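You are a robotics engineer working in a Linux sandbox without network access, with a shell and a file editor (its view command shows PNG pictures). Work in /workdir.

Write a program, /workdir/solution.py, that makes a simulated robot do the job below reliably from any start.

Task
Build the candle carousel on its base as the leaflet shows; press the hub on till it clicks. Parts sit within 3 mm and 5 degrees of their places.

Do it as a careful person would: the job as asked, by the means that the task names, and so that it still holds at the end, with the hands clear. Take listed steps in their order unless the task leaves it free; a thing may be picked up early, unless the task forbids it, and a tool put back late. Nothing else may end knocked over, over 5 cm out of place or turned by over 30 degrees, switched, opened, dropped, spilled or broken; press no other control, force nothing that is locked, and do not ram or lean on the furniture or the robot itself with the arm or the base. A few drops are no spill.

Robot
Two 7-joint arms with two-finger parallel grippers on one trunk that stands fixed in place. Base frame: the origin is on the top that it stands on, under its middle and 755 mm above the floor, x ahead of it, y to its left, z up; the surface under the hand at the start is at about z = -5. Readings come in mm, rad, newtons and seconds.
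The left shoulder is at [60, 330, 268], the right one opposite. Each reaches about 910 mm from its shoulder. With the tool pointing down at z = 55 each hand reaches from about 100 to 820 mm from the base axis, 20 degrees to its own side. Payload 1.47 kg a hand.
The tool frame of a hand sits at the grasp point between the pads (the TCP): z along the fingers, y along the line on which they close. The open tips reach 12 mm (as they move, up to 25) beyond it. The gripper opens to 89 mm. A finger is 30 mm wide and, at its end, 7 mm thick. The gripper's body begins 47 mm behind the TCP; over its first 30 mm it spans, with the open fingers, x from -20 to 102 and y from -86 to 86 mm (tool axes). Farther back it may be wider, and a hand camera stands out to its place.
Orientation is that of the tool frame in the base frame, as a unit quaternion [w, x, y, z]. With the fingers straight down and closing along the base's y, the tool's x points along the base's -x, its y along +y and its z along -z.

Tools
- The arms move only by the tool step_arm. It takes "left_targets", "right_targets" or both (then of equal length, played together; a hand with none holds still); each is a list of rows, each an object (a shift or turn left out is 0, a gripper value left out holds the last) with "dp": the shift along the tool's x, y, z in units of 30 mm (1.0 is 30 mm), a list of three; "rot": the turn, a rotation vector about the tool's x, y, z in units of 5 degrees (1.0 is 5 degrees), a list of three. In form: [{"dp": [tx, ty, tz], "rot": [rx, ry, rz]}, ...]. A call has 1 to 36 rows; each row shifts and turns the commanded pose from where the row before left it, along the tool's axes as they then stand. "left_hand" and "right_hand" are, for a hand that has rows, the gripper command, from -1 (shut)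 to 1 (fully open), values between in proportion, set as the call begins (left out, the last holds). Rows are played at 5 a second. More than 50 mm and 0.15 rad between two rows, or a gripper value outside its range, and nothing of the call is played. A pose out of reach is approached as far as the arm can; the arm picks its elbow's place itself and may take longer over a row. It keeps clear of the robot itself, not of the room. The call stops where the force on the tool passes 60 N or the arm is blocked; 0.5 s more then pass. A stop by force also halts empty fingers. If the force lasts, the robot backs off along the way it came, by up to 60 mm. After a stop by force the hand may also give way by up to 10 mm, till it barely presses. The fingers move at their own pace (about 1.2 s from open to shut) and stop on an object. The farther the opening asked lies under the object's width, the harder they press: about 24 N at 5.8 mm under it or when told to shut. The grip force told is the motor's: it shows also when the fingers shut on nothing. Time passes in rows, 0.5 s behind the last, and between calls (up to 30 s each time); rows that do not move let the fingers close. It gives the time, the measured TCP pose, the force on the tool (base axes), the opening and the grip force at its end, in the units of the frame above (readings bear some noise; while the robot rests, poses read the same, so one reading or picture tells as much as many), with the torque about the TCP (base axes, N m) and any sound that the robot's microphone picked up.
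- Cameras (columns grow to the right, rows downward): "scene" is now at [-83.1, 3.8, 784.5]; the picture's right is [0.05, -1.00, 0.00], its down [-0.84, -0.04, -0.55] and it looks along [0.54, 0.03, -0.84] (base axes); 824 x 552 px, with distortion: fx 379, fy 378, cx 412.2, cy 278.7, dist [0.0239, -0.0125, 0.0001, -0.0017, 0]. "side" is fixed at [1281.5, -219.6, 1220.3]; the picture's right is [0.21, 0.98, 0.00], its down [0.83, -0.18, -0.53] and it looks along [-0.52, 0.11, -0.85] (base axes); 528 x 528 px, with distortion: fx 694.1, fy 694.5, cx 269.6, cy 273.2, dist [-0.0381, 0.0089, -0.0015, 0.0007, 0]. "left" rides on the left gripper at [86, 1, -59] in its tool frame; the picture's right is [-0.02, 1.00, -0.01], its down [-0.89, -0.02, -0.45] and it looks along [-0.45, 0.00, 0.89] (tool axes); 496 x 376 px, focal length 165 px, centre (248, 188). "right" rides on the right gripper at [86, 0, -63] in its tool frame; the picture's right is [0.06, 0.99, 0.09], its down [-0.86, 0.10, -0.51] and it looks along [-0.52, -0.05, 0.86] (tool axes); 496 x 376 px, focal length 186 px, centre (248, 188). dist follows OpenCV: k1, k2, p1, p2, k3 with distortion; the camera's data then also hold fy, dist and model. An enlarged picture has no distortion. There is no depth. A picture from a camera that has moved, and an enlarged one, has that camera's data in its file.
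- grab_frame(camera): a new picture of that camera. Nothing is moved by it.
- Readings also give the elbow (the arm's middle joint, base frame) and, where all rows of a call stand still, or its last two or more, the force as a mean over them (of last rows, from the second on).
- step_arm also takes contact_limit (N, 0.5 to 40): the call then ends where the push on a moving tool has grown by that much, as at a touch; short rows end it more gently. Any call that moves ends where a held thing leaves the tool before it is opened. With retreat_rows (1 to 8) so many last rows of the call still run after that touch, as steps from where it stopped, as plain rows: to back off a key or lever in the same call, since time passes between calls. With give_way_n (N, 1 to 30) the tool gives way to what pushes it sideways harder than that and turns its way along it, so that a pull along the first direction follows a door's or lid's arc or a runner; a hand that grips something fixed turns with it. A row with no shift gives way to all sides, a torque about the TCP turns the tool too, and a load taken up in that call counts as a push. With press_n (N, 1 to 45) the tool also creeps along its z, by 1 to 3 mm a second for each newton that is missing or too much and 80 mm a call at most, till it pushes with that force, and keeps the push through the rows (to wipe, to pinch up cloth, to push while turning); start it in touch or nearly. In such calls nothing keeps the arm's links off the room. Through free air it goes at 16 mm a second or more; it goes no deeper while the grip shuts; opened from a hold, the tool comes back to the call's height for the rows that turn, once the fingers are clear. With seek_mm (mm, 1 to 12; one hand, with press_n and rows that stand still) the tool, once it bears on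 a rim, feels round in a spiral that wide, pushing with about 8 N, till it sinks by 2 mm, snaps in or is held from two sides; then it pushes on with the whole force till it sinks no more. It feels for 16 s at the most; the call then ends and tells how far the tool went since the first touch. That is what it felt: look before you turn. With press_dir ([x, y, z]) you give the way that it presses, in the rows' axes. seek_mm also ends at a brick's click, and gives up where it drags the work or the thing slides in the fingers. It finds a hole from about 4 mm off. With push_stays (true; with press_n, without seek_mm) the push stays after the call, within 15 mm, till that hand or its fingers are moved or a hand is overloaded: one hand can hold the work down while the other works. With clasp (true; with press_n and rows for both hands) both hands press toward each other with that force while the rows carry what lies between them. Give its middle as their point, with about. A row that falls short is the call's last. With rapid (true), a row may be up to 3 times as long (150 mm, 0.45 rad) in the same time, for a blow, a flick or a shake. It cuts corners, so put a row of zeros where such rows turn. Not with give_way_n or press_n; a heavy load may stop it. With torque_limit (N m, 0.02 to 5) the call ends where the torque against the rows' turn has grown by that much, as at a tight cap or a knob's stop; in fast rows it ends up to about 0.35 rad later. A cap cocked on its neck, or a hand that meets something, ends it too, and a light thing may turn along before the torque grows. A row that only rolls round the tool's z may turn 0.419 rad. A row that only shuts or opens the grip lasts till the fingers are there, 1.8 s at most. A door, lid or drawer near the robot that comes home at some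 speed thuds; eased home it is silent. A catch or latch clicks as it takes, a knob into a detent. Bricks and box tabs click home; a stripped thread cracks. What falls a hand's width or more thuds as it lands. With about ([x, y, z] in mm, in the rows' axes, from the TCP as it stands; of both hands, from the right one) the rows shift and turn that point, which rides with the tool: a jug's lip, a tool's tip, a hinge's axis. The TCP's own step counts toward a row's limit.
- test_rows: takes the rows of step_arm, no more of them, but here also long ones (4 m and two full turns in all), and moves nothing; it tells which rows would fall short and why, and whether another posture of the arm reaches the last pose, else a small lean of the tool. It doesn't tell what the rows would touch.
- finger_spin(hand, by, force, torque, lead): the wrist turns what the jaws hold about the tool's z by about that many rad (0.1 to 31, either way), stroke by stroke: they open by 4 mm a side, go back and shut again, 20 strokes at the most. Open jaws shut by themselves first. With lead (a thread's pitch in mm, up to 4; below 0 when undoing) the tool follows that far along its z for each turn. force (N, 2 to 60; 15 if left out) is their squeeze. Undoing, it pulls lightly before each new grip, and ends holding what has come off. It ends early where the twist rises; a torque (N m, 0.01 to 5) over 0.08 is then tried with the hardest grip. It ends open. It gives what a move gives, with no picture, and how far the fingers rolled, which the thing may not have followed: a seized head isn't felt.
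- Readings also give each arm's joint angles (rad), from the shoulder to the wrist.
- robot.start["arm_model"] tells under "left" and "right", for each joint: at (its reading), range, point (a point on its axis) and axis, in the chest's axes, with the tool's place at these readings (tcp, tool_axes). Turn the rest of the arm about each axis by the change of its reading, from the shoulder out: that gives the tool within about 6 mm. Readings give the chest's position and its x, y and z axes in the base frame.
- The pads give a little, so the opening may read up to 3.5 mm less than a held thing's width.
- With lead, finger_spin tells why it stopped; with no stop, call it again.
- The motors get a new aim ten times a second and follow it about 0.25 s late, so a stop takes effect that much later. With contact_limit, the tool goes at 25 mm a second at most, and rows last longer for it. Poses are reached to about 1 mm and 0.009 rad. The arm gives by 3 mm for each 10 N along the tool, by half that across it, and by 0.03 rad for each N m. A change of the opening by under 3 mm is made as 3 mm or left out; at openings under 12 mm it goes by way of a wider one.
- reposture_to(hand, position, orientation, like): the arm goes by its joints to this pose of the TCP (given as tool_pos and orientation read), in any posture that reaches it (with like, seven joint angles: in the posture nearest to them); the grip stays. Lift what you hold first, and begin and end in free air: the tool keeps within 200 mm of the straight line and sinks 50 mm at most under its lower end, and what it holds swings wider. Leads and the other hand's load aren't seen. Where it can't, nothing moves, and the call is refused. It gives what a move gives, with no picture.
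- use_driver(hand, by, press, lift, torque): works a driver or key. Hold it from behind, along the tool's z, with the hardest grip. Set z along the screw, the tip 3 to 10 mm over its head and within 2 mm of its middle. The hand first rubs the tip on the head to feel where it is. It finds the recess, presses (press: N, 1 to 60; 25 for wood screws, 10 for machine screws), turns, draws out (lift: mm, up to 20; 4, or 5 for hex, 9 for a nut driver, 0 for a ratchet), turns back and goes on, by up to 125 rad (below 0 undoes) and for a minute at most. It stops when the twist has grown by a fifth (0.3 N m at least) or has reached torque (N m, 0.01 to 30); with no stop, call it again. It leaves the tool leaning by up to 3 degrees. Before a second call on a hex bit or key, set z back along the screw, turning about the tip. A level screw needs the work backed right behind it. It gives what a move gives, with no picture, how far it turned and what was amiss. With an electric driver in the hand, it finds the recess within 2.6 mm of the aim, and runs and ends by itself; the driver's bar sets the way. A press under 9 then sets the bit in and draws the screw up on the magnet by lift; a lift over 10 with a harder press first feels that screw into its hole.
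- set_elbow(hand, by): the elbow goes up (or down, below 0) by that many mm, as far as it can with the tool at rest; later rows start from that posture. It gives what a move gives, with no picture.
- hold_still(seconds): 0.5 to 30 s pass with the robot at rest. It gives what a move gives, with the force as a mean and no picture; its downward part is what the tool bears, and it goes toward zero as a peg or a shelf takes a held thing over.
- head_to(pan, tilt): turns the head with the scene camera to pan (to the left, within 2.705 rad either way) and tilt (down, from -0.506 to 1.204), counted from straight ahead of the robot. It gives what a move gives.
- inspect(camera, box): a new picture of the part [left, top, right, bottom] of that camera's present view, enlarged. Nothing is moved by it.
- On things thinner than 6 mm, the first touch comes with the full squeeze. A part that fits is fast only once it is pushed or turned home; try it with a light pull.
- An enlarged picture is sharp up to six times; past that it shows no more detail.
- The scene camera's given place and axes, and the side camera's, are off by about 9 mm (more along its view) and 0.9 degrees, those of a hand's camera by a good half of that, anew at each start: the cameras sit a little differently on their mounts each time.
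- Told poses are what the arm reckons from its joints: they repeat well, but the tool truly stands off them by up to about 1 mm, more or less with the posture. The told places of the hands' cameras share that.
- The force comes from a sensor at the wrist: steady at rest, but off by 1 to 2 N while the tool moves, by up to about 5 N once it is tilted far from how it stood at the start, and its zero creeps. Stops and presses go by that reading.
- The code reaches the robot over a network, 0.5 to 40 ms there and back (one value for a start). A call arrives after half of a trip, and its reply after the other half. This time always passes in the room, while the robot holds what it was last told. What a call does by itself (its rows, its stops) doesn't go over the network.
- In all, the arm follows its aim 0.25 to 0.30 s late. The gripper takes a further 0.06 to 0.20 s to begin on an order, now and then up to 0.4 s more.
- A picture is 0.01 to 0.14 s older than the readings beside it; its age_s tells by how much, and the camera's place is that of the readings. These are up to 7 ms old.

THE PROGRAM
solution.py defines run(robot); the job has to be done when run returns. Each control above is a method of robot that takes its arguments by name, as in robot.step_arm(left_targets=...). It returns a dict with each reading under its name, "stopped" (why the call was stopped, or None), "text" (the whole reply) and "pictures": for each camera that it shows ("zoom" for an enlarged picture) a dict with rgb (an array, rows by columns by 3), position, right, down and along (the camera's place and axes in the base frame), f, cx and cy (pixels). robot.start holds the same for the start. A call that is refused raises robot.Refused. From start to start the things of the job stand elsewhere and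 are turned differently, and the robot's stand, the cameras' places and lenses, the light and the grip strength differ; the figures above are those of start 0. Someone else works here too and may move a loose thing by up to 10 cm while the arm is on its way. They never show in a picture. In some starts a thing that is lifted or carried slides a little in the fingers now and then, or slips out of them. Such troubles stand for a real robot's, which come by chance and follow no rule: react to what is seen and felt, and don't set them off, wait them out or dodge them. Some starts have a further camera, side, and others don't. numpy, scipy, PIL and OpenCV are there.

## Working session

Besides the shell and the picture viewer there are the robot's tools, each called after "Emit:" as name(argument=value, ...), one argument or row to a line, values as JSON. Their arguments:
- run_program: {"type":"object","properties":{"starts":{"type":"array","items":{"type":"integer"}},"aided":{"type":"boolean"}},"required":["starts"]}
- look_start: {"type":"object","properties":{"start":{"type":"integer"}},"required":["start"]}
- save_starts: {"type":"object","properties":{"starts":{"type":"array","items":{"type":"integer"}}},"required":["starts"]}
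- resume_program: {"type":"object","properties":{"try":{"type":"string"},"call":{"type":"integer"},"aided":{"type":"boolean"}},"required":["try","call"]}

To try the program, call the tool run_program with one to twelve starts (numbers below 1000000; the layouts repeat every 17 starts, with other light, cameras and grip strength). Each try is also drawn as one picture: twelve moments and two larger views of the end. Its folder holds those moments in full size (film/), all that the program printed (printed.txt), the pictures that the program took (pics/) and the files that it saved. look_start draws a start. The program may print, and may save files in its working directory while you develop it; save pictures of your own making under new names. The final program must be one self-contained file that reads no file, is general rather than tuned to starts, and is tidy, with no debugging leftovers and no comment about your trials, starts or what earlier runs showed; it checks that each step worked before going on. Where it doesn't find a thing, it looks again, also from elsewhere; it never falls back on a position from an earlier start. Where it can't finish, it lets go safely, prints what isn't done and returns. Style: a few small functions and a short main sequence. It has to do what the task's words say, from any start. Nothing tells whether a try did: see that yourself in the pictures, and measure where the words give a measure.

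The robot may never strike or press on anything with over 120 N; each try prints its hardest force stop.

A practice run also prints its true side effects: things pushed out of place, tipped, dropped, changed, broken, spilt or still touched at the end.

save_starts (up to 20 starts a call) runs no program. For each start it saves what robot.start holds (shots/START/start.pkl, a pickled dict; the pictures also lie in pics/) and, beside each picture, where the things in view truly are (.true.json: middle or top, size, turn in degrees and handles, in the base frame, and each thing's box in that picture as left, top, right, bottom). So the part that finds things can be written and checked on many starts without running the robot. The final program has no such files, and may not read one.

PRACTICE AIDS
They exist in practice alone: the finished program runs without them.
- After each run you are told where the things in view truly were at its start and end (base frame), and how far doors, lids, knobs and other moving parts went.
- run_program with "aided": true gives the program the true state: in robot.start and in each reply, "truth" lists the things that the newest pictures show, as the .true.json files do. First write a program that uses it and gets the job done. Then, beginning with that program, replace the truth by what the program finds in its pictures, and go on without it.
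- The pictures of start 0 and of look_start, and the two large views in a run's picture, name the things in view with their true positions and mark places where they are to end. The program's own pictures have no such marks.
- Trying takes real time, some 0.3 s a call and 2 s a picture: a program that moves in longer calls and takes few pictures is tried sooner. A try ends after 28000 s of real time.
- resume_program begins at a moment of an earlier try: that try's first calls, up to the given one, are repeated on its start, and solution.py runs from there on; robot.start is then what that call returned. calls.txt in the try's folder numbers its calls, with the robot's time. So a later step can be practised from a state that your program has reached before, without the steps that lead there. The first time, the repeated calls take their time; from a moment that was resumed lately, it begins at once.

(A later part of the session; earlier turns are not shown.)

```bash
cd /workdir/dev/src && cat d_search.py e_arm.py f_shop.py
```

```text
# ---------------------------------------------------------------- searching a picture

DIRECTIONS = 16


class Chart:
    """A view from above, with maps of where it shows edges that the known things do not account for."""

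    def __init__(self, views, floor, low, high, known=(), slack=3.0):
        self.floor, self.low, self.high, self.slack = floor, np.array(low, float), np.array(high, float), slack
        self.view = view = from_above(views, floor, self.low, self.high, slack / 2)
        ground = floor_grid(floor, self.low, self.high, 2 * slack)
        points = ground.reshape(-1, 3)
        shown = np.any([source.shows(points) for source in views], 0)
        screens = [thing for thing in known if thing.kind == 'easel']
        for screen in view.blockers + screens:
            shown[shown] = ~screen.hides(view.eye, points[shown])
        self.open = cv2.resize(shown.reshape(ground.shape[:2]).astype(np.uint8), view.size)
        for thing in known:
            if thing not in screens:
                blot_out(self.open, view.project(Match(thing, view, 1, known).points), 2)
        self.maps = {}

    def edge_maps(self, colour):
        if colour not in self.maps:
            smooth, tensor = self.view.level(BLURS[0])
            suits = likeness(smooth, colour) if colour in COLOURS else None
            layers = []
            for angle in np.arange(DIRECTIONS) * 2 * np.pi / DIRECTIONS:
                step = np.sqrt(np.maximum(tensor @ np.float32([np.cos(2 * angle), np.sin(2 * angle)]), 0))
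                sides = [cv2.warpAffine(suits, np.c_[np.eye(2), [way * np.cos(angle), way * np.sin(angle)]],
                                        self.view.size) for way in (1.6, -1.6) if suits is not None]
                near = cv2.dilate(edge_value(step, *sides) * self.open, np.ones((3, 3), np.uint8))
                layers.append(np.pad(cv2.blur(near, (3, 3))[1:-1, 1:-1] * 255, 1).astype(np.uint8))
            self.maps[colour] = np.array(layers)
        return self.maps[colour]

    def scores(self, kind, rest, xs, ys):
        """How well the outline of the kind, lying so, meets the edges at each grid point."""
        view, rest = self.view, shift(z=self.floor) @ rest
        eye = place_points(inv(shift(xs.mean(), ys.mean()) @ rest), view.eye)
        points, outward, colours = rough_outline(kind, *np.round(6 * unit(eye - SHAPES[kind].middle)))
        points, outward = place_points(rest, points), outward @ rest[:3, :3].T
        scale = view.focal / np.maximum(view.eye[2] - points[:, 2:], 20)
        columns = view.centre[0] + scale * (points[:, :1] + xs - view.eye[0])
        rows = view.centre[1] - scale * (points[:, 1:2] + ys - view.eye[1])
        columns, rows = (np.clip(a + 0.5, 0, n - 1).astype(np.int32) for a, n in zip((columns, rows), view.size))
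        layer = np.round(np.arctan2(-outward[:, 1], outward[:, 0]) * DIRECTIONS / 2 / np.pi).astype(np.int32)
        rows = (layer[:, None] % DIRECTIONS * view.size[1] + rows) * view.size[0]
        total = sum(self.edge_maps(colour).take(rows[colours == colour, None, :] + columns[colours == colour, :, None])
                    .sum(0, np.uint16) for colour in set(colours))
        return total / (255 * len(points))

    def search(self, kind, count, centre, reach, anyhow=False):
        """The likeliest poses of the kind within reach of the centre; no more than four at any one place."""
        step, found, chosen = self.slack, [], []
        side = min(50 * step, (self.view.eye[2] - self.floor) / 3)
        for x, y in itertools.product(*(np.arange(a, b, side) for a, b in zip(self.low, self.high))):
            if norm(centre[:2] - (x + side / 2, y + side / 2)) > reach + 0.7 * side:
                continue
            xs, ys = x + np.arange(0, side, step), y + np.arange(0, side, step)
            for ways in rest_poses(kind, self.slack, anyhow):
                scores = np.array([self.scores(kind, way, xs, ys) for way in ways])
                best = scores.max(0)
                for i, j in zip(*np.nonzero((best == cv2.dilate(best, np.ones((9, 9)))) & (best > 0.2))):
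                    found.append((best[i, j], shift(xs[i], ys[j], self.floor) @ ways[scores[:, i, j].argmax()]))
        for _, pose in sorted(found, key=lambda item: -item[0])[:10 * count]:
            thing = Thing(kind, pose)
            if len(chosen) < count and sum(norm(thing.middle - other.middle) < 6 * step for other in chosen) < 4:
                chosen.append(thing)
        return chosen


def blot_out(mask, pixels, radius):
    for pixel in pixels.round().astype(int):
        cv2.circle(mask, pixel.tolist(), radius, 0, -1)


@functools.cache
def rough_outline(kind, *direction):
    shape = SHAPES[kind]
    eye = shape.middle + unit(np.array(direction) + 0.01) * (500 + shape.radius)
    outline = shape.outline(eye, shape.radius / 40)
    chosen = np.linspace(0, len(outline[0]) - 1, 48).astype(int)
    return [values[chosen] for values in outline]


def resting(kind, pitch, roll):
    """The pose of the kind lying so on the level z = 0, with its middle over the origin."""
    shape, rest = SHAPES[kind], turn('y', pitch) @ turn('x', roll)
    x, y, _ = place_points(rest, shape.middle)
    return shift(-x, -y, -place_points(rest, shape.corners)[:, 2].min()) @ rest


@functools.cache
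def rest_poses(kind, slack, anyhow):
    """For each way the kind lies as a rule, or can lean anyhow, its poses all round."""
    ways = RESTS.get(kind, [(0, 0)]) + PROPPED.get(kind, [])
    if anyhow:
        ways = itertools.product(*((range(-60, 61, 20), range(-60, 91, 30)) if kind in ('vane', 'beam')
                                   else (range(0, 181, 18), [0])))
    step = min(30, np.degrees(3 * slack / SHAPES[kind].radius))
    return [[turn('z', yaw) @ resting(kind, pitch, roll)
             for yaw in np.arange(0, (360 if pitch % 180 or roll else PERIODS.get(kind, 360)) + 0.1, step)]
            for pitch, roll in ways]


def settle(thing, views, others, reach=5):
    """Fits a thing that rests on something. Only a vane leans freely; the rest mostly stand or lie."""
    lean = 12 if thing.kind == 'vane' else 9 if tilt_of(thing.pose) > 4 else 1 if thing.kind in PARTS else 0
    fit([thing], views, leeway((reach, reach, 0.8 * reach), (lean, lean, 15)), reach, others)
    if PERIODS.get(thing.kind) == 0:
        axis = thing.pose[:3, 2]
        thing.pose = pose_of(thing.pose[:3, 3]) @ turn('z', heading(axis)) @ turn('y', tilt_of(thing.pose))
    thing.score = agreement(thing, views, others)
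    return thing.score


def pick_out(candidates, view, others, least):
    """The candidates that the view bears out, the best first; no edge counts for two things."""
    def pixels_of(thing):
        return view.project(Match(thing, view, 1, others).points)

    unclaimed, chosen = np.ones(view.rgb.shape[:2], np.uint8), []
    for thing in others:
        if thing.kind in PARTS or thing.kind == 'holder':
            blot_out(unclaimed, pixels_of(thing), 2)
    for thing in sorted(candidates, key=lambda candidate: -settle(candidate, [view], others)):
        if thing.score > least:
            pixels = pixels_of(thing)
            thing.score *= unclaimed[tuple(pixels.round().astype(int).T[::-1])].mean()
        if thing.score > least:
            chosen.append(thing)
            blot_out(unclaimed, pixels, 2)
    return sorted(chosen, key=lambda thing: -thing.score)


# ---------------------------------------------------------------- the robot

OPEN = 89
PARKED = np.array([0.7, -0.3, -0.5, 0.9, 0.0, 1.2, 0.0])
# The links as (link, from, to, radius), measured from the shoulder with all joints at zero.
LINKS = [(0, (0, 0, 0), (0, -28, 0), 48), (1, (0, 0, 0), (0, 78, 0), 48), (1, (0, 78, 0), (0, 65, 115), 54),
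         (1, (0, 65, 115), (0, 0, 150), 49), (2, (0, 0, 150), (0, 0, 215), 46), (2, (0, 0, 215), (52, 0, 293), 48),
         (3, (52, -65, 293), (52, 65, 293), 48), (3, (15, 0, 340), (-25, 0, 430), 75),
         (4, (-25, 0, 430), (-25, 0, 520), 46), (4, (-25, 0, 520), (-25, -55, 590), 42),
         (5, (-25, -55, 635), (-25, 30, 635), 46), (5, (-25, 0, 635), (-101, 0, 625), 46),
         (5, (-101, 0, 625), (-101, 0, 690), 44)]
# The gripper's body and camera as (from, to, radius) in the tool frame.
BODY = [((-7, -40, -60), (-7, 40, -60), 15), ((16, -40, -60), (16, 40, -60), 15), ((3, -27, -82), (3, 27, -82), 30),
        ((2, -18, -112), (2, 18, -112), 35), ((0, -10, -148), (0, 10, -148), 41),
        ((-45, -6, -95), (-45, 6, -95), 18), ((-45, -6, -112), (-45, 6, -112), 18),
        ((-40, 0, -168), (-42, 0, -168), 17), ((93, 0, -80), (93, 0, -84), 23), ((40, 0, -125), (90, 0, -100), 15)]


def finger_tip(gap):
    """How far the finger tips reach beyond the TCP."""
    return np.sqrt(55 ** 2 - (gap / 2 - 8.2) ** 2) - 29.4


@functools.cache
def gripper_balls(gap):
    tip, inner = finger_tip(gap), gap / 2
    joint, knuckle = (0, inner + 12, tip - 46), (0, 53 + 0.36 * gap, -38 - 0.3 * gap)
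    finger = [((-12, inner + 3.5, tip - back), (12, inner + 3.5, tip - back), 3.5) for back in (3.5, 9, 17, 26, 36)]
    finger += [((0, inner + 6, tip - 15), joint, 8), (joint, knuckle, 10), (knuckle, (0, 40, -80), 11)]
    balls = np.vstack([string_of_balls(*row, 1.2) for row in finger])
    return np.vstack([balls, balls * (1, -1, 1, 1), *(string_of_balls(*row) for row in BODY)])


class Camera:
    """Where a camera sits on what carries it, and how that differs from what is told."""

    def __init__(self, name, picture, carrier=STILL):
        self.name, self.whole, self.mount = name, view_of(picture), STILL
        self.offset = inv(carrier) @ self.whole.pose

    def box_round(self, carrier, point, radius):
        """The part of the picture that shows so much round the point."""
        view = self.whole
        view.pose = carrier @ self.offset @ self.mount
        depth = max((point - view.eye) @ view.pose[:3, 2], 1)
        half = view.size * np.clip(radius * view.focal / depth / view.size[1], 1 / 12, 1 / 2)
        centre = np.clip(view.project(point), half, view.size - half)
        return np.r_[centre - half, centre + half].round().astype(int).tolist()


class Arm:
    """One arm: its geometry, its latest readings and what it holds."""

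    def __init__(self, robot, side):
        start, model = robot.start, robot.start['arm_model'][side]
        chest = pose_of(start['chest position'], np.transpose(start['chest axes']))
        self.robot, self.side = robot, side
        self.load, self.grip, self.hold, self.clicked, self.bumps = None, None, None, False, 0
        self.pivots, self.axes = place_points(chest, model['point']), unit(model['axis'] @ chest[:3, :3].T)
        self.at, self.limits = np.array(model['at']), np.transpose(model['range'])
        self.tool = chest @ pose_of(model['tcp'], np.transpose(model['tool_axes']))
        self.screws = np.zeros((7, 4, 4))
        self.screws[:, :3, :3] = np.cross(np.eye(3), self.axes[:, None])
        self.screws[:, :3, 3] = np.cross(self.pivots, self.axes)
        straight = inv(self.frames(np.zeros(7))) @ pose_of(self.shoulder)
        strings = [(link, string_of_balls(*place_points(straight[link], [a, b]), r)) for link, a, b, r in LINKS]
        self.link_of = np.concatenate([[link] * len(balls) for link, balls in strings])
        self.link_balls = np.vstack([balls for _, balls in strings])
        self.note(start)
        self.camera = Camera(side, start['pictures'][side], self.pose)

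    @property
    def shoulder(self):
        return self.pivots[0]

    @property
    def parked(self):
        return abs(self.joints - PARKED)[:4].max() < 0.25

    def frames(self, joints):
        """How each link has moved from where the model has it."""
        angles = (joints - self.at)[..., None, None]
        steps = STILL + np.sin(angles) * self.screws + (1 - np.cos(angles)) * (self.screws @ self.screws)
        return np.stack(list(itertools.accumulate(np.moveaxis(steps, -3, 0), np.matmul)), -3)

    def tool_at(self, joints):
        return self.frames(joints)[..., 6, :, :] @ self.tool

    def links_at(self, joints):
        frames = self.frames(joints)[..., self.link_of, :, :]
        return place_points(frames, self.link_balls[:, None, :3])[..., 0, :], self.link_balls[:, 3]

    def hand_at(self, poses, gap=None):
        balls = gripper_balls(round(self.gap if gap is None else gap))
        return place_points(poses, balls[:, :3]), balls[:, 3]

    def balls(self):
        return Balls(*map(np.concatenate, zip(self.links_at(self.joints), self.hand_at(self.pose))))

    def first_guess(self, poses, swing):
        """Rough joint angles for tool poses, with the elbow swung out by so much."""
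        wrists = place_points(poses, [(0, 0, -200)])[:, 0] - self.shoulder
        joints = np.tile([0, 0.3, swing, 1.6, 0, 1.3, 0], (len(poses), 1))
        joints[:, 0] = np.arctan2(wrists[:, 1], wrists[:, 0]) * self.axes[0, 2] - 0.7 * swing
        relative = inv(self.tool_at(joints)) @ poses
        roll = np.arctan2(relative[:, 1, 0] - relative[:, 0, 1], relative[:, 0, 0] + relative[:, 1, 1])
        joints[:, 6] = roll * (self.axes[6] @ self.tool[:3, 2])
        return joints

    def solve(self, poses, joints):
        """Joint angles for tool poses, found from the given ones, and which of them reach."""
        joints, busy = joints.copy(), np.ones(len(poses), bool)
        for _ in range(16):
            if not busy.any():
                break
            frames = self.frames(joints[busy])
            tools = frames[:, 6] @ self.tool
            axes = (frames[..., :3, :3] @ self.axes[..., None])[..., 0]
            levers = tools[:, None, :3, 3] - place_points(frames, self.pivots[:, None])[..., 0, :]
            slopes = np.dstack([np.cross(axes, levers) / 300, axes])
            slopes[:, 2] = 0
            error = np.c_[(poses[busy] - tools)[:, :3, 3] / 300, rotation_vector(poses[busy] @ inv(tools))]
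            step = (slopes @ np.linalg.solve(slopes.swapaxes(1, 2) @ slopes + 1e-3 * np.eye(6), error[..., None]))
            joints[busy] += (step / np.maximum(1, 1.5 * abs(step).max(1, keepdims=True)))[..., 0]
            busy[busy] = abs(error).max(1) > 0.005
        within = ((joints > self.limits[0] + 0.08) & (joints < self.limits[1] - 0.08)).all(1)
        return joints, ~busy & within & (joints[:, 3] > 0.6) & (abs(joints[:, 4]) < 2.2)

    def note(self, reply):
        """Takes in the readings of a reply; returns why the call was stopped, if it was."""
        w, x, y, z = reply[f'{self.side}_orientation']
        self.pose = pose_of(reply[f'{self.side}_tool_pos'], Rotation.from_quat([x, y, z, w]).as_matrix())
        self.joints, self.gap = np.array(reply[f'{self.side}_joint angles']), reply[f'{self.side}_finger_gap']
        self.clicked |= any(sound in reply.get('text', '').partition('heard')[2] for sound in ('snap', 'click'))
        self.bumps += 'blocked' in (reply.get('stopped') or '')
        if self.load:
            self.load.pose = self.pose @ inv(self.hold)
        return reply.get('stopped')

    def step(self, rows, **options):
        return self.note(self.robot.step_arm(**{f'{self.side}_targets': rows}, **options))

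    def rest(self):
        self.note(self.robot.hold_still(seconds=0.5))

    def set_gap(self, gap):
        self.step([{}], **{f'{self.side}_hand': float(np.clip(2 * gap / OPEN - 1, -1, 1))})

    def glide(self, target, pace=20.0, **options):
        """Moves the tool straight to the target, pace mm a row; returns why it stopped short, if it did."""
        way, swing = (target - self.pose)[:3, 3], rotation_vector(inv(self.pose) @ target)
        count = int(np.ceil(max(norm(way) / pace, norm(swing) / 0.08, 1)))
        axes = self.pose[:3, :3] @ Rotation.from_rotvec(np.outer(np.arange(count) / count, swing)).as_matrix()
        rows = [{'dp': dp.tolist(), 'rot': (np.degrees(swing) / count / 5).tolist()} for dp in way @ axes / count / 30]
        stops = (self.step(rows[first:first + 36], **options) for first in range(0, count, 36))
        return next(filter(None, stops), None)

    def reposture(self, pose, joints):
        x, y, z, w = Rotation.from_matrix(pose[:3, :3]).as_quat().tolist()
        return self.note(self.robot.reposture_to(hand=self.side, position=pose[:3, 3].tolist(),
                                                 orientation=[w, x, y, z], like=joints.tolist()))

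    def swing(self, joints, target=None, stride=1.0):
        """Turns the joints evenly to these angles, in short legs, and ends exactly at the target."""
        legs = int(np.ceil(max(1, *abs(joints - self.joints) / stride / (0.9, 0.9, 1.2, 1.0, 1.6, 1.6, 3.0))))
        path = np.linspace(self.joints, joints, 5 * legs + 1)[1:]
        poses = self.tool_at(path)
        if target is not None:
            poses[-1] = target
        for angles, leg in zip(path[4::5], np.split(poses, legs)):
            try:
                stopped = self.reposture(leg[-1], angles)
            except self.robot.Refused:
                stopped = next(filter(None, map(self.glide, leg)), None)
            if stopped or distance(self.pose, leg[-1]) > 15:
                raise Setback(stopped or f'the {self.side} arm has not got where it should')


# ---------------------------------------------------------------- moving clear of things

FAR = 40.0
SWINGS = 0.0, -0.6, 0.6, -1.1


class Shop:
    """The robot and what it knows of its surroundings."""

    def __init__(self, robot):
        self.robot, self.arms = robot, [Arm(robot, side) for side in ('right', 'left')]
        self.things, self.built, self.uneven, self.head = [], [], [], None
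        self.floor, self.wary, self.dice = 7.0, 20.0, np.random.default_rng(0)

    def whim(self, part):
        """A cost by chance, so that what has failed with a part is not tried in just the same way again."""
        return self.dice.uniform(0, 1.5 * np.clip(part.failures - 1, 0, 3))

    def the(self, kind):
        return next(thing for thing in self.things if thing.kind == kind and (kind not in PARTS or thing in self.built))

    def loose(self, kind):
        return [thing for thing in self.things if thing.kind == kind and thing not in self.built]

    def besides(self, *things):
        return [thing for thing in self.things if thing not in things]

    def arms_by_distance(self, thing):
        return sorted(self.arms, key=lambda arm: norm(arm.shoulder - thing.middle))

    def floor_at(self, point):
        mat = self.the('mat')
        on_mat = mat.shape.gaps(mat.local(np.array([[*point[:2], self.floor - 1]])))[0] < 0
        return self.floor if on_mat else self.floor - MAT_THICKNESS

    def gaps(self, centres, radii, things):
        """For each cluster of balls, how far it stays from the table, from the trunk and from each thing."""
        lows = centres[..., 2] - radii
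        columns = [lows.min(1) - (self.floor - MAT_THICKNESS)]
        for thing in [Thing('trunk', STILL), *things]:
            top = place_points(thing.pose, thing.shape.corners)[:, 2].max()
            rows, balls = np.nonzero(lows < top + FAR)
            close = norm(centres[rows, balls] - thing.middle, axis=1) - radii[balls] < thing.shape.radius + FAR / 2
            rows, balls, column = rows[close], balls[close], np.full(len(centres), FAR)
            for part in np.array_split(np.arange(len(rows)), 1 + len(rows) // 8000):
                gaps = thing.shape.gaps(thing.local(centres[rows[part], balls[part]])) - radii[balls[part]]
                np.minimum.at(column, rows[part], gaps)
            columns.append(column)
        return np.array(columns).T


def crowding(gaps, least, fade):
    """What it costs to come so near to things; endless where a gap is under the least."""
    return np.where(gaps.min(1) < least, np.inf, 3 * np.exp(-gaps / fade).sum(1))


def strain(shop, arm, joints, reached):
    """What each posture costs for being near a limit, stretched out or close to something."""
    cost, ok = np.full(len(joints), np.inf), joints[reached]
    tall = [thing for thing in shop.things if thing is not arm.load and thing.kind not in ('mat', 'holder')]
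    limits = np.c_[0.6 - ok[:, 3], ok[:, 3] - 3, -abs(ok[:, 5]), 1.5 * (abs(ok[:, 6]) - 3)]
    margin = shop.wary / 2 + 5 * min(arm.bumps, 3)
    cost[reached] = (2.5 * crowding(shop.gaps(*arm.links_at(ok), tall) - margin, -margin, 8)
                     + 3 * np.exp(limits / 0.15).sum(1) + 0.5 * abs(ok[:, 2]))
    return cost


def postures(shop, arm, poses):
    """The easiest joint angles for each tool pose, and their cost."""
    joints, cost = np.zeros((len(poses), 7)), np.full(len(poses), np.inf)
    for swing in SWINGS:
        rows = np.flatnonzero(cost > 0.5 * abs(swing) + 0.2)
        if len(rows):
            found, reached = arm.solve(poses[rows], arm.first_guess(poses[rows], swing))
            costs = strain(shop, arm, found, reached)
            better = costs < cost[rows]
            joints[rows[better]], cost[rows[better]] = found[better], costs[better]
    return joints, cost


def gaps_along(shop, arm, path):
    """For each posture, how far the arm with its load stays from the table and from each thing."""
    tools = arm.tool_at(path)
    clusters = [arm.links_at(path), arm.hand_at(tools)]
    if arm.load:
        skin = arm.load.shape.skin
        clusters.append((place_points(tools @ inv(arm.hold), skin), np.full(len(skin), 1.0)))
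    centres, radii = zip(*clusters)
    return shop.gaps(np.hstack(centres), np.concatenate(radii), shop.besides(arm.load))


def leg_cost(shop, arm, start, end, usual):
    """The cost of turning the joints evenly, and how much nearer than usual that comes to a thing."""
    path = np.linspace(start, end, 5 + int(norm((end - start) * (55, 55, 30, 40, 12, 20, 8))))
    gaps = gaps_along(shop, arm, path)[1:]
    steps = norm(np.diff(arm.tool_at(path)[:, :3, 3], axis=0), axis=1) + 1
    squeeze = (np.minimum(usual, FAR / 2) - gaps).max()
    return steps @ np.exp(-np.maximum(gaps, 0) / 9).sum(1) / 4 + steps.sum() / 150 + max(0, squeeze), squeeze, gaps.min(0)


def postures_near(arm, joints):
    """Postures to go by: with the hand straight up, tipped back at the shoulder, and swung to either side."""
    tools = np.array([shift(z=rise) for rise in (50, 110, 180)]) @ arm.tool_at(joints)
    raised, reached = arm.solve(tools, np.tile(joints, (len(tools), 1)))
    return [*raised[reached], *(joints + np.pad([(0, -0.2), (0, -0.55), (0.25, -0.2), (-0.25, -0.2)], ((0, 0), (0, 5))))]


def travel(shop, arm, joints, target=None):
    """Takes the arm to a posture, by way of higher ones where things are near."""
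    if joints is not PARKED:
        park(shop, *(other for other in shop.arms if other is not arm))
    usual = gaps_along(shop, arm, np.array([arm.joints, joints])).min(0)
    stops = [arm.joints, joints]
    leg = functools.cache(lambda a, b: leg_cost(shop, arm, stops[a], stops[b], usual))
    routes = [(0, 1)]
    if leg(0, 1)[1] > 1:
        firsts, lasts = (postures_near(arm, stop) for stop in stops)
        stops += firsts + lasts
        ways = [()] + [(index,) for index in range(2, len(stops))]
        routes = [(0, *a, *b, 1) for a in ways[:1 + len(firsts)] for b in [(), *ways[1 + len(firsts):]]]
    route = min(routes, key=lambda one: sum(1 + leg(*pair)[0] for pair in itertools.pairwise(one)))
    if any((leg(*pair)[2] < np.minimum(usual - 3, 2)).any() for pair in itertools.pairwise(route)):
        raise Setback(f'there is no clear way for the {arm.side} arm')
    for a, b in itertools.pairwise(route):
        arm.swing(stops[b], target if b == 1 else None, 0.5 if leg(a, b)[1] > 1 else 1.0)


def park(shop, *arms):
    for arm in arms:
        if not arm.parked:
            travel(shop, arm, PARKED)
```

```bash
cd /workdir/dev/src && cat g_find.py h_plan.py
```

```text
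# ---------------------------------------------------------------- finding things

TABLE = np.array([0.0, -900.0]), np.array([950.0, 650.0])
BORNE_OUT = 0.45


def picture(shop, camera, box):
    zoom = shop.robot.inspect(camera=camera.name, box=box)['pictures']['zoom']
    return view_of(zoom, camera.mount, [arm.balls() for arm in shop.arms])


def hand_picture(shop, arm, point, radius):
    arm.rest()
    return picture(shop, arm.camera, arm.camera.box_round(arm.pose, point, radius))


def head_picture(shop, point, radius):
    return picture(shop, shop.head, shop.head.box_round(STILL, point, radius))


def head_tiles(shop, margin=150):
    """Enlarged pictures from the head that cover the mat and so much of the table round it."""
    park(shop, *shop.arms)
    mat, whole = shop.the('mat'), shop.head.whole
    border = mat.shape.corners + np.sign(mat.shape.corners) * (margin, margin, 0)
    pixels = np.clip(whole.project(place_points(mat.pose, border)), 0, whole.size)
    low, high, size = pixels.min(0), pixels.max(0), whole.size // 3
    counts = np.ceil((high - low) / (size - 6)).astype(int)
    starts = [np.linspace(a, max(a, b), n).astype(int) for a, b, n in zip(low, high - size, counts)]
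    return [picture(shop, shop.head, np.r_[corner, corner + size].tolist()) for corner in itertools.product(*starts)]


def look(shop, arm, thing, radius, reach=250, earlier=(), roll_weight=0.0, steep=(15, 35, 50)):
    """A picture by the hand camera, from a side that shows the thing well and differs from the earlier ones."""
    sides = np.array([pose_of(thing.middle) @ turn('z', round_) @ turn('y', off) @ shift(z=reach) @ turn('x', 180)
                      for off in steep for round_ in range(0, 360, 30)])
    skin = place_points(thing.pose, thing.shape.skin)
    screens = [other for other in shop.besides(thing) if other.kind not in ('mat', 'holder')]
    costs = np.array([8 * np.any([other.hides(side[:3, 3], skin) for other in screens], 0).mean()
                      + sum(max(0, 55 - degrees_between(side[:3, 2], thing.middle - view.eye)) / 8 for view in earlier)
                      for side in sides])
    cameras = (sides[:, None] @ np.array([turn('z', roll) for roll in range(0, 360, 45)])).reshape(-1, 4, 4)
    tools = cameras @ inv(arm.camera.offset)
    joints, strains = postures(shop, arm, tools)
    costs = np.repeat(costs, 8) + strains + abs(joints - arm.joints) @ (0.5, 0.5, 0.3, 0.3, 0.3, 0.3, 0.25)
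    for view in earlier:
        costs += roll_weight * np.maximum(0, 2 - norm(rotation_vector(inv(view.pose) @ cameras), axis=1))
    rows = np.flatnonzero(np.isfinite(costs))
    costs[rows] += 3 * crowding(shop.gaps(*arm.hand_at(tools[rows], OPEN), shop.things) - shop.wary, 18, 10)
    best = costs.argmin()
    if not np.isfinite(costs[best]):
        raise Setback(f'the {arm.side} hand cannot get a look at the {thing.kind}')
    travel(shop, arm, joints[best], tools[best])
    if arm.gap < OPEN - 5 and not arm.load:
        arm.set_gap(OPEN)
    return hand_picture(shop, arm, thing.middle, radius)


def find_mat(views, floor):
    above = from_above(views, floor, *TABLE, 3.0)
    mask = (likeness(above.level(1.5)[0], 'mat') > 0.8).astype(np.uint8)
    count, labels, sizes, _ = cv2.connectedComponentsWithStats(cv2.morphologyEx(mask, cv2.MORPH_OPEN, np.ones((3, 3))))
    if count < 2:
        raise Setback('the mat is not to be seen')
    points = floor_grid(floor, *TABLE, 3.0)[labels == 1 + sizes[1:, cv2.CC_STAT_AREA].argmax()]
    (x, y), (length, width), angle = cv2.minAreaRect(points[:, :2].astype(np.float32))
    if length < width:
        length, width, angle = width, length, angle + 90
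    shape = Shape(('mat', box(-length / 2, length / 2, -width / 2, width / 2, -MAT_THICKNESS, 0)))
    return Thing('mat', shift(x, y, floor) @ turn('z', angle), shape)


def find_large(shop, kind, views, floor):
    """The base on the mat or the easel beside it, in the head's pictures."""
    mat, chart = shop.the('mat'), Chart(views, floor, *TABLE, slack=6.0)
    candidates = [thing for thing in chart.search(kind, 60, mat.middle, 450)
                  if (mat.shape.gaps(mat.local(thing.pose[None, :3, 3]))[0] > 50) == (kind == 'easel')][:8]
    for thing in candidates:
        fit([thing], views, leeway((12, 12, 6), (0, 0, 12)), 12)
        thing.score = agreement(thing, views, reach=2)
    best = max(candidates, key=lambda thing: thing.score, default=None)
    return best if best and best.score > 0.3 else None


def spot_parts(shop, views, wanted, centre, reach, least, anyhow=False):
    """Parts of the wanted kinds that pictures from one place show besides the known things."""
    low, high = centre[:2] - reach - 100, centre[:2] + reach + 100
    low, high = np.maximum(low, TABLE[0] - 50), np.minimum(high, TABLE[1] + 50)
    known = [thing for thing in shop.things if thing.kind != 'mat']
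    chart = Chart(views, shop.floor, low, high, known)
    candidates = [thing for kind, count in wanted.items() if count > 0
                  for thing in chart.search(kind, 6 + 4 * count, centre, reach, anyhow)]
    return pick_out(candidates, from_above(views, shop.floor, low, high, 0.75), known, least)


def take_stock(shop, views):
    """Notes the parts and holders that the head sees: first the plain ones, then those partly hidden."""
    for least in 0.55, 0.45:
        wanted = {kind: count - sum(thing.kind == kind for thing in shop.things)
                  for kind, count in {**PARTS, 'holder': 10}.items()}
        for thing in spot_parts(shop, views, wanted, shop.the('mat').middle, 500, least):
            if wanted[thing.kind] > 0:
                wanted[thing.kind] -= 1
                shop.things.append(thing)


def is_new(shop, thing):
    return all(norm(other.middle - thing.middle) > 0.4 * thing.shape.radius + 6
               for other in shop.things if other.kind == thing.kind)


def find_peg(shop, vane, views):
    """The vane or its like upside down. Only the peg tells them apart, and one that points down may be hidden."""
    def likelihood(way):
        evidence = support([way], views, shop.things, 1) - support([Thing('pegless vane', way.pose)], views, shop.things, 1)
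        tip = place_points(way.pose, (0, 0, -14))
        return (max(evidence, 0) + 3 if tilt_of(way.pose) < 70 else evidence) - 6 * (tip[2] < shop.floor_at(tip) - 5)

    return max(vane, vane.copy(vane.pose @ stem_roll(180)), key=likelihood)


def find_holes(shop, part, views):
    """The round part, turned about its axis so that its holes are where they are seen."""
    ways = [part.copy(part.pose @ turn('z', angle)) for angle in range(0, PERIODS.get(part.kind, 360), 6)]
    return max(ways, key=lambda way: support([way.holes()], views, [part, *shop.things], 2.5))


def locate(shop, guess, views, heights=(0,), anyhow=False):
    """The pose near the guess that the close views bear out best, searched for at these heights."""
    middle, candidates = guess.middle, [guess.copy()]
    for view, height in itertools.product(views, heights):
        chart = Chart([view], shop.floor_at(middle) + height, middle[:2] - 220, middle[:2] + 220)
        candidates += chart.search(guess.kind, 6, middle, 25, anyhow)
    best = max(candidates, key=lambda thing: settle(thing, views, shop.things, 9) * is_new(shop, thing))
    variants = [best.copy(best.pose @ stem_roll(roll)) for roll in ((0, 180, -25, 25) if best.kind == 'vane' else (0,))]
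    best = max(variants, key=lambda thing: settle(thing, views, shop.things, 4))
    if best.kind in ('vane', 'turntable', 'hub'):
        best = (find_peg if best.kind == 'vane' else find_holes)(shop, best, views)
        settle(best, views, shop.things, 2)
    return best


def refit_neighbours(shop, part, views):
    """Corrects the things near the part from the same close views, and adds the holders that they show."""
    charts = [Chart([view], shop.floor, part.middle[:2] - 220, part.middle[:2] + 220) for view in views]
    holders = [holder for chart in charts for holder in chart.search('holder', 3, part.middle, 60)]
    for thing in [*shop.besides(part, shop.the('base'), shop.the('easel'), *shop.built), *holders]:
        if thing.kind == 'mat':
            fit([thing], views, leeway((6, 6, 0), 0), 8, shop.things)
        elif any(view.shows(thing.middle) for view in views):
            moved = thing.copy()
            if settle(moved, views, shop.besides(thing), 8) > BORNE_OUT:
                thing.pose = moved.pose
                if thing in holders and is_new(shop, thing):
                    shop.things.append(thing)


def study(shop, guess):
    """Looks closely at a supposed part from two sides; returns it with those views if it is there."""
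    if guess not in shop.things:
        shop.things.append(guess)
    arm, views = shop.arms_by_distance(guess)[0], []
    for _ in range(2):
        views.append(look(shop, arm, guess, max(75, guess.shape.radius + 30), earlier=views))
    shop.things.remove(guess)
    part = locate(shop, guess, views)
    if part.score < 0.6:
        leaning = locate(shop, guess, views, (0, 15, 30, 45), anyhow=True)
        part = leaning if leaning.score > max(part.score, BORNE_OUT) + 0.05 else part
    if part.score < BORNE_OUT or not is_new(shop, part):
        return None, views
    part.failures = guess.failures
    shop.things.append(part)
    refit_neighbours(shop, part, views)
    return part, views


def sweep_points(shop):
    """Places all over the mat and the table round it."""
    mat = shop.the('mat')
    points = place_points(mat.pose, [(x, y, 0) for y in (0, -200, 200, -400, 400) for x in range(-500, 501, 250)])
    return [point for point in points if point[0] > 100 and min(norm(a.shoulder - point) for a in shop.arms) < 850]


def guesses(shop, kind):
    """Where a part of the kind may be: as known, as the head now sees it, and as the hands see it."""
    base = shop.the('base')
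    yield from sorted(shop.loose(kind), key=lambda t: (t.failures, tilt_of(t.pose) > 8, distance(t.pose, base.pose)))
    tiles = head_tiles(shop, 400)
    for anyhow in False, True:
        yield from spot_parts(shop, tiles, {kind: 15}, shop.the('mat').middle, 450 if anyhow else 650, 0.3, anyhow)[:3]
    for point in sweep_points(shop):
        spot_ = Thing('holder', pose_of(point))
        try:
            view = look(shop, shop.arms_by_distance(spot_)[0], spot_, 170, reach=380)
        except Setback:
            continue
        yield from spot_parts(shop, [view], {kind: 4}, point, 170, 0.42)[:1]


def find_part(shop, kind):
    for guess in guesses(shop, kind):
        try:
            part, views = study(shop, guess)
        except Setback:
            shop.things = shop.besides(guess)
            continue
        if part:
            return part, views
    raise Hopeless(f'no loose {kind} is to be seen')


def calibrate(shop, arm, errors):
    """Finds how the hand camera truly sits, from several views of the base."""
    base, views = shop.the('base'), []
    for reach in 330, 260, 190, 260, 190, 330:
        try:
            views.append(look(shop, arm, base, 125, reach, views, roll_weight=1.5))
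        except Setback:
            continue
        if len(views) == 2:
            fit([base], views, errors, 25)
    mount = STILL
    for reach in 14, 3:
        mount = mount @ fit([base], views, errors, reach, shop.things, mount_errors=leeway(5, 0.7))
    if not views or agreement(base, views, shop.things) < BORNE_OUT:
        raise Setback(f'the {arm.side} camera does not show the base where it should be')
    arm.camera.mount = arm.camera.mount @ mount


def aim_head(shop, things, view, errors, reach):
    """Corrects the head camera so that the things, whose places are known, appear where they are."""
    mount = fit(things, [view], leeway(0, 0), reach, shop.things, mount_errors=errors)
    shop.head.mount = shop.head.mount @ mount
    return mount


def survey(shop):
    """Finds the mat, the base and the easel, sets the cameras right by the base and notes the parts."""
    for arm in shop.arms:
        arm.swing(PARKED)
    shop.robot.head_to(pan=-0.1, tilt=1.05)
    height, width, _ = shop.robot.start['pictures']['scene']['rgb'].shape
    shop.head = Camera('scene', shop.robot.inspect(camera='scene', box=[0, 0, width, height])['pictures']['zoom'])
    shop.things = [find_mat([shop.head.whole], shop.floor)]
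    tiles = head_tiles(shop)
    base = find_large(shop, 'base', tiles, shop.floor)
    easel = find_large(shop, 'easel', [shop.head.whole, *tiles], shop.floor - MAT_THICKNESS)
    if not base or not easel:
        raise Setback('the base or the easel is not to be seen standing')
    shop.things += [base, easel]
    take_stock(shop, tiles)
    seen = base.pose
    for arm, errors in zip(shop.arms_by_distance(base), (leeway(15, (0, 0, 3)), leeway(0.7, (0, 0, 0.2)))):
        calibrate(shop, arm, errors)
    shop.floor = base.pose[2, 3]
    park(shop, *shop.arms)
    view = head_picture(shop, place_points(seen, base.shape.middle), 130)
    rays = unit(place_points(inv(view.pose), [seen[:3, 3], base.pose[:3, 3]]))
    shop.head.mount = twist(np.r_[0, 0, 0, np.cross(*rays)])
    view.pose = view.pose @ shop.head.mount
    aim_head(shop, [base], view, leeway((7, 7, 12), 0.9), 8)
    for tile in tiles:
        tile.pose = tile.pose @ shop.head.mount
    easel.pose = shift(*(base.pose - seen)[:2, 3], shop.floor - MAT_THICKNESS - easel.pose[2, 3]) @ easel.pose
    fit([easel], tiles, leeway((12, 12, 0), (0, 0, 3)), 14)
    shop.things, shop.wary = [find_mat(tiles, shop.floor), base, easel], 0.0
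    take_stock(shop, tiles)


# ---------------------------------------------------------------- choosing a grip

Grip = collections.namedtuple('Grip', 'pose point width early cost')
Plan = collections.namedtuple('Plan', 'cost arm grip tool', defaults=(None, None, None))
PLAY, BACK, LIFT, HOVER, DROP = 9, 65, 60, 12, 4
# The opening to ask for where a full squeeze would crush the part.
GENTLE = {'tealight': 34.2}
# The rim of a seat that the pads never meet, and that of one which a grip is not meant for.
CLEAR, BARRED = -99, 999


def grip_at(point, width, rim, pitch=0, depth=5.0, low=0.0, spin=0, roll=0, cost=0.0):
    """The pads meet the part at a point that lies depth behind their tips and low beside their middle.

    Where they reach below the rim of the seat, the part is let go that much early.
    """
    point = np.array(point if np.ndim(point) else (0, 0, point), float)
    pose = (pose_of(point) @ turn('z', spin) @ turn('y', 180) @ turn('x', roll) @ turn('y', pitch)
            @ shift(low * np.sign(pitch), 0, depth - finger_tip(width)))
    sunk = (depth - 3.5) * np.cos(np.radians(pitch)) + (12 - low) * np.sin(np.radians(abs(pitch))) + 3.5
    early = max(0.0, rim + 1.5 + sunk - point[2])
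    return Grip(pose, point, width, early, cost + abs(pitch) / 25)


def both_ways(*pitches):
    return sorted({way * pitch for pitch in pitches for way in (-1, 1)})


def figure_grips(height, width):
    ways = (0, 0), (15, 3), (30, 5), (45, 3), (55, 2), (65, 3), (72, 4), (92, 0)
    return [grip_at(height, width, 11, pitch, 7 if abs(pitch) < 20 else 5, low, cost=0.3 + 0.2 * (pitch > 0))
            for pitch, low in ways for pitch in both_ways(pitch)]


def vane_grips(spin):
    """Grips by the stem, square or askew, and by the peg."""
    seating = [grip_at((20 - abs(pitch) / 15, 0, 6), 12, CLEAR, pitch, depth, spin=spin, roll=roll,
                       cost=spin / 150 + (4 - depth) / 2 + abs(roll) / 5)
               for pitch in both_ways(0, 15, 30) for roll in both_ways(0, 9, 18)
               for depth in (4, 2, 0) if depth or pitch]
    turning = [grip_at((21, 0, 6), 14, BARRED, pitch, depth, spin=spin, roll=roll, cost=abs(wrap(roll, 90)) / 8)
               for roll in both_ways(*range(30, 181, 15)) for pitch, depth in ((0, 4), (0, 2), (20, 1), (-20, 1))]
    by_peg = [grip_at((0, 0, -10), 11, BARRED, pitch, 5, min(7.5, abs(pitch) / 6), spin + 90, 180, cost=2)
              for pitch in both_ways(0, 30, 55, 70, 82, 94)]
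    return seating + turning + by_peg


GRIPS = {
    'turntable': [grip_at(81 if abs(pitch) < 60 else 72, 18, 12, pitch, 8, spin=spin)
                  for pitch in both_ways(0, 15, 30, 62, 75) for spin in range(0, 360, 30)],
    'snowman': figure_grips(21.5, 27) + [grip_at(42, 21, 11, pitch, 6) for pitch in both_ways(0, 15, 30)]
    + [grip_at(47, 21, 11, pitch, 5) for pitch in both_ways(45, 58, 70, 82)]
    + [grip_at(58, 14, BARRED, pitch, 4, 10, cost=4) for pitch in both_ways(60, 92)],
    'fir': figure_grips(23.5, 28) + [grip_at(39.5, 24, 11, pitch, 6, cost=1) for pitch in both_ways(0, 15, 30)],
    'tealight': [grip_at(17.5, 38, 12, pitch, 6 - abs(pitch) / 20, abs(pitch) / 8) for pitch in both_ways(0, 15, 30, 45)]
    + [grip_at(11 + 6 * np.cos(np.radians(pitch)), 38, BARRED, pitch, 4, 10 * np.cos(np.radians(pitch)))
       for pitch in both_ways(65, 90, 120, 135)],
    'post': [grip_at(100, 16, 12, pitch, 10 if abs(pitch) < 50 else 4) for pitch in both_ways(0, 15, 30, 45, 58, 70, 82)]
    + [grip_at(62, 16, BARRED, pitch, 4) for pitch in both_ways(90)],
    'beam': [grip_at((x, 0, 6), 24, CLEAR, pitch, 3.5 - abs(pitch) / 5, cost=abs(x) / 40)
             for x in (-40, 0, 40) for pitch in both_ways(0, 12, 25)]
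    + [grip_at((x, 6, 6), 12, BARRED, 0, 4, roll=90) for x in (-30, 30)],
    'hub': [grip_at(27, 17, CLEAR, pitch, 9 - abs(pitch) / 5, spin=spin, cost=abs(pitch) / 25)
            for pitch in both_ways(0, 12, 25) for spin in (0, 20, 40)]
    + [grip_at(33, 17, CLEAR, 0, 3.5, spin=spin, cost=3) for spin in (0, 20, 40)]
    + [grip_at(8, 74, BARRED, pitch, 8, spin=spin) for pitch in both_ways(45, 70, 90, 110) for spin in range(0, 60, 12)],
    'vane': vane_grips(0) + vane_grips(180),
}
# How each kind may be let go over the mat, as (pitch, roll, height, cost); a leaning one tips over by itself.
RELEASES = {
    'turntable': [(0, 0, 0, 0), (30, 0, 0, 6)], 'snowman': [(0, 0, 0, 0), (96, 0, 0, 6)],
    'fir': [(0, 0, 0, 0), (97, 0, 0, 6)], 'post': [(0, 0, 0, 2), (90, 0, 0, 5)],
    'tealight': [(0, 0, 0, 0), (22, 0, 2, 3), (42, 0, 2, 6), (90, 0, 0, 20)],
    'beam': [(0, 0, 0, 0), (0, 45, 3, 4)], 'hub': [(0, 0, 0, 0), (32, 0, 0, 4), (55, 0, 0, 7), (90, 0, 0, 25)],
    'vane': [(11, -30, 0, 0), (4, 0, 0, 3), (3, -50, 3, 3), (0, 20, 14, 8), (-10, -86, 0, 20), (-8, 95, 2, 26)],
}


def symmetries(kind):
    """The turns that leave a part as it is."""
    turns = [turn('z', angle) for angle in range(0, 360, PERIODS.get(kind, 360) or 15)]
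    if kind in ('post', 'beam'):
        middle = pose_of(SHAPES[kind].middle)
        turns += [middle @ turn('x', 180) @ inv(middle) @ way for way in turns]
    return np.array(turns)


def handling(shop, arm, tools, gap, rise, things):
    """The cost of each tool pose, entered along its axis and left upwards or the reverse.

    Also gives the joint angles at the two ends of that way.
    """
    back, above = tools @ shift(z=-BACK), shift(z=rise) @ tools
    cost = np.where(tools[:, 2, 2] < -0.1, 1 + tools[:, 2, 2], np.inf)
    for stop in tools, tools @ shift(z=-15), tools @ shift(z=-35), back, shift(z=rise / 2) @ tools, above:
        rows = np.flatnonzero(np.isfinite(cost))
        cost[rows] += crowding(shop.gaps(*arm.hand_at(stop[rows], gap), things), 0.3, 3) / 2
    rows, ends = np.flatnonzero(np.isfinite(cost)), np.zeros((2, len(tools), 7))
    joints, strains = postures(shop, arm, tools[rows])
    cost[rows] += strains
    for end, stop in zip(ends, (back, above)):
        end[rows], reached = arm.solve(stop[rows], joints)
        cost[rows] += strain(shop, arm, end[rows], reached) / 2
    return cost, *ends


def grip_costs(shop, arm, part, poses, grips, rise, raised=0.0):
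    """For each pose of the part and each grip: the least cost of having the hand there, and the hand's pose."""
    tools = np.array(poses)[:, None, None] @ symmetries(part.kind) @ np.array([grip.pose for grip in grips])[:, None]
    tools[..., 2, 3] += np.reshape(raised, (-1, 1))
    cost, widths = np.zeros(tools.shape[:3]), np.array([grip.width for grip in grips])
    for width in set(widths):
        some = tools[:, widths == width]
        cost[:, widths == width] = handling(shop, arm, some.reshape(-1, 4, 4), width + PLAY, rise,
                                            shop.besides(part))[0].reshape(some.shape[:3])
    return cost.min(2), np.take_along_axis(tools, cost.argmin(2)[..., None, None, None], 2)[:, :, 0]


def ways_to_take(shop, arm, part):
    """A plan for each grip with which the arm can take the part as it lies."""
    grips = GRIPS[part.kind]
    costs, tools = grip_costs(shop, arm, part, [part.pose], grips, LIFT)
    return [Plan(cost + grip.cost + arm.parked + shop.whim(part), arm, grip, tool)
            for cost, grip, tool in zip(costs[0], grips, tools[0]) if np.isfinite(cost)]


def seating_costs(shop, arm, part, grips):
    """For each grip, the least cost of putting the part into a free seat."""
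    parent, seats = free_seats(shop, part.kind)
    early, rise = np.array([grip.early for grip in grips]), ENTRIES[part.kind] + HOVER
    return grip_costs(shop, arm, part, [parent.pose @ seat for seat in seats], grips, rise, early)[0].min(0) + early / 4


def cheapest(plans):
    return min((plan for plan in plans if np.isfinite(plan.cost)), key=lambda plan: plan.cost, default=Plan(np.inf))


def plan_direct(shop, part, takes):
    """The best of the ways to take the part for going straight to a seat."""
    takes = {arm: [plan for plan in plans if plan.grip.early < ENTRIES[part.kind] - 3] for arm, plans in takes.items()}
    return cheapest(plan._replace(cost=plan.cost + cost) for arm, plans in takes.items() if plans
                    for plan, cost in zip(plans, seating_costs(shop, arm, part, [plan.grip for plan in plans])))


def plan_with_turn(shop, part, takes):
    """The same with the rotor turned first, and by how much."""
    angle, plans = rotor_angle(shop), {}
    for by in 40, -40, 80, -80, 120, -120, 160, -160:
        set_rotor(shop, angle + by)
        plans[by] = plan_direct(shop, part, takes)
    set_rotor(shop, angle)
    by = min(plans, key=lambda key: plans[key].cost + abs(key) / 100)
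    return plans[by], by


def free_spots(shop, part, count):
    """Places on the mat with room for the part, well apart, each with its cost."""
    mat = shop.the('mat')
    length, width, _ = mat.shape.corners.max(0) - max(40, 0.8 * part.shape.radius)
    local = np.array([(x, y, 0) for x in np.arange(-length, length, 20) for y in np.linspace(-width, width, 9)])
    points = place_points(mat.pose, local)
    column, size = points[:, None] + [(0, 0, 10), (0, 0, 40), (0, 0, 100)], part.shape.radius + 20
    room = shop.gaps(column, np.full(3, size), shop.besides(part, mat) + shop.uneven)[:, 1:].min(1)
    costs = (norm(points - shop.the('base').middle, axis=1) / 25 + abs(local[:, 1]) / 10 + np.maximum(10 - room, 0)) / 8
    spots = []
    for row in costs.argsort():
        if len(spots) < count and room[row] > -0.6 * size and all(norm(points[row] - other) > 100 for other, _ in spots):
            spots.append((points[row], costs[row]))
    return spots


def lying_places(shop, part, releases):
    """Poses in which the part could be left on the mat, with what each costs."""
    places, costs = [], []
    for (point, spot_cost), (pitch, roll, height, cost) in itertools.product(free_spots(shop, part, 3), releases):
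        for yaw in range(0, 360 if pitch or roll else PERIODS.get(part.kind, 360) or 1, 40):
            places.append(shift(z=height) @ pose_of(point) @ turn('z', yaw) @ resting(part.kind, pitch, roll))
            costs.append(spot_cost + cost + shop.whim(part))
    if not places:
        raise Setback(f'there is no room to put the {part.kind} down')
    skins = place_points(np.array(places), part.shape.skin)
    gaps = shop.gaps(skins, np.zeros(skins.shape[1]), shop.besides(part, shop.the('mat')))
    return places, costs + crowding(gaps[:, 1:], 4, 8)


def find_blocker(shop, part):
    """The loose part whose going would best let the fingers at this one."""
    everything, costs = shop.things, {}
    for other in shop.besides(part, *shop.built):
        if other.kind in PARTS and norm(other.middle - part.middle) < part.shape.radius + other.shape.radius + 60:
            shop.things = shop.besides(other)
            costs[other] = 4 * other.failures + cheapest(plan for arm in shop.arms for plan in ways_to_take(shop, arm, part)).cost
            shop.things = everything
    if not np.isfinite(min(costs.values(), default=np.inf)):
        raise Setback(f'no grip suits the {part.kind} as it lies')
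    return min(costs, key=costs.get)


def plan_detour(shop, part, takes):
    """The best of the ways to take the part for laying it down elsewhere or otherwise."""
    places, costs = lying_places(shop, part, RELEASES[part.kind])
    options = []
    for plans in takes.values():
        for plan in sorted(plans, key=lambda plan: plan.cost)[:60]:
            layings = grip_costs(shop, plan.arm, part, places, [plan.grip], LIFT, DROP)[0][:, 0] + costs
            options.append(plan._replace(cost=plan.cost + min(layings.min(), 60)))
    return cheapest(options)
```

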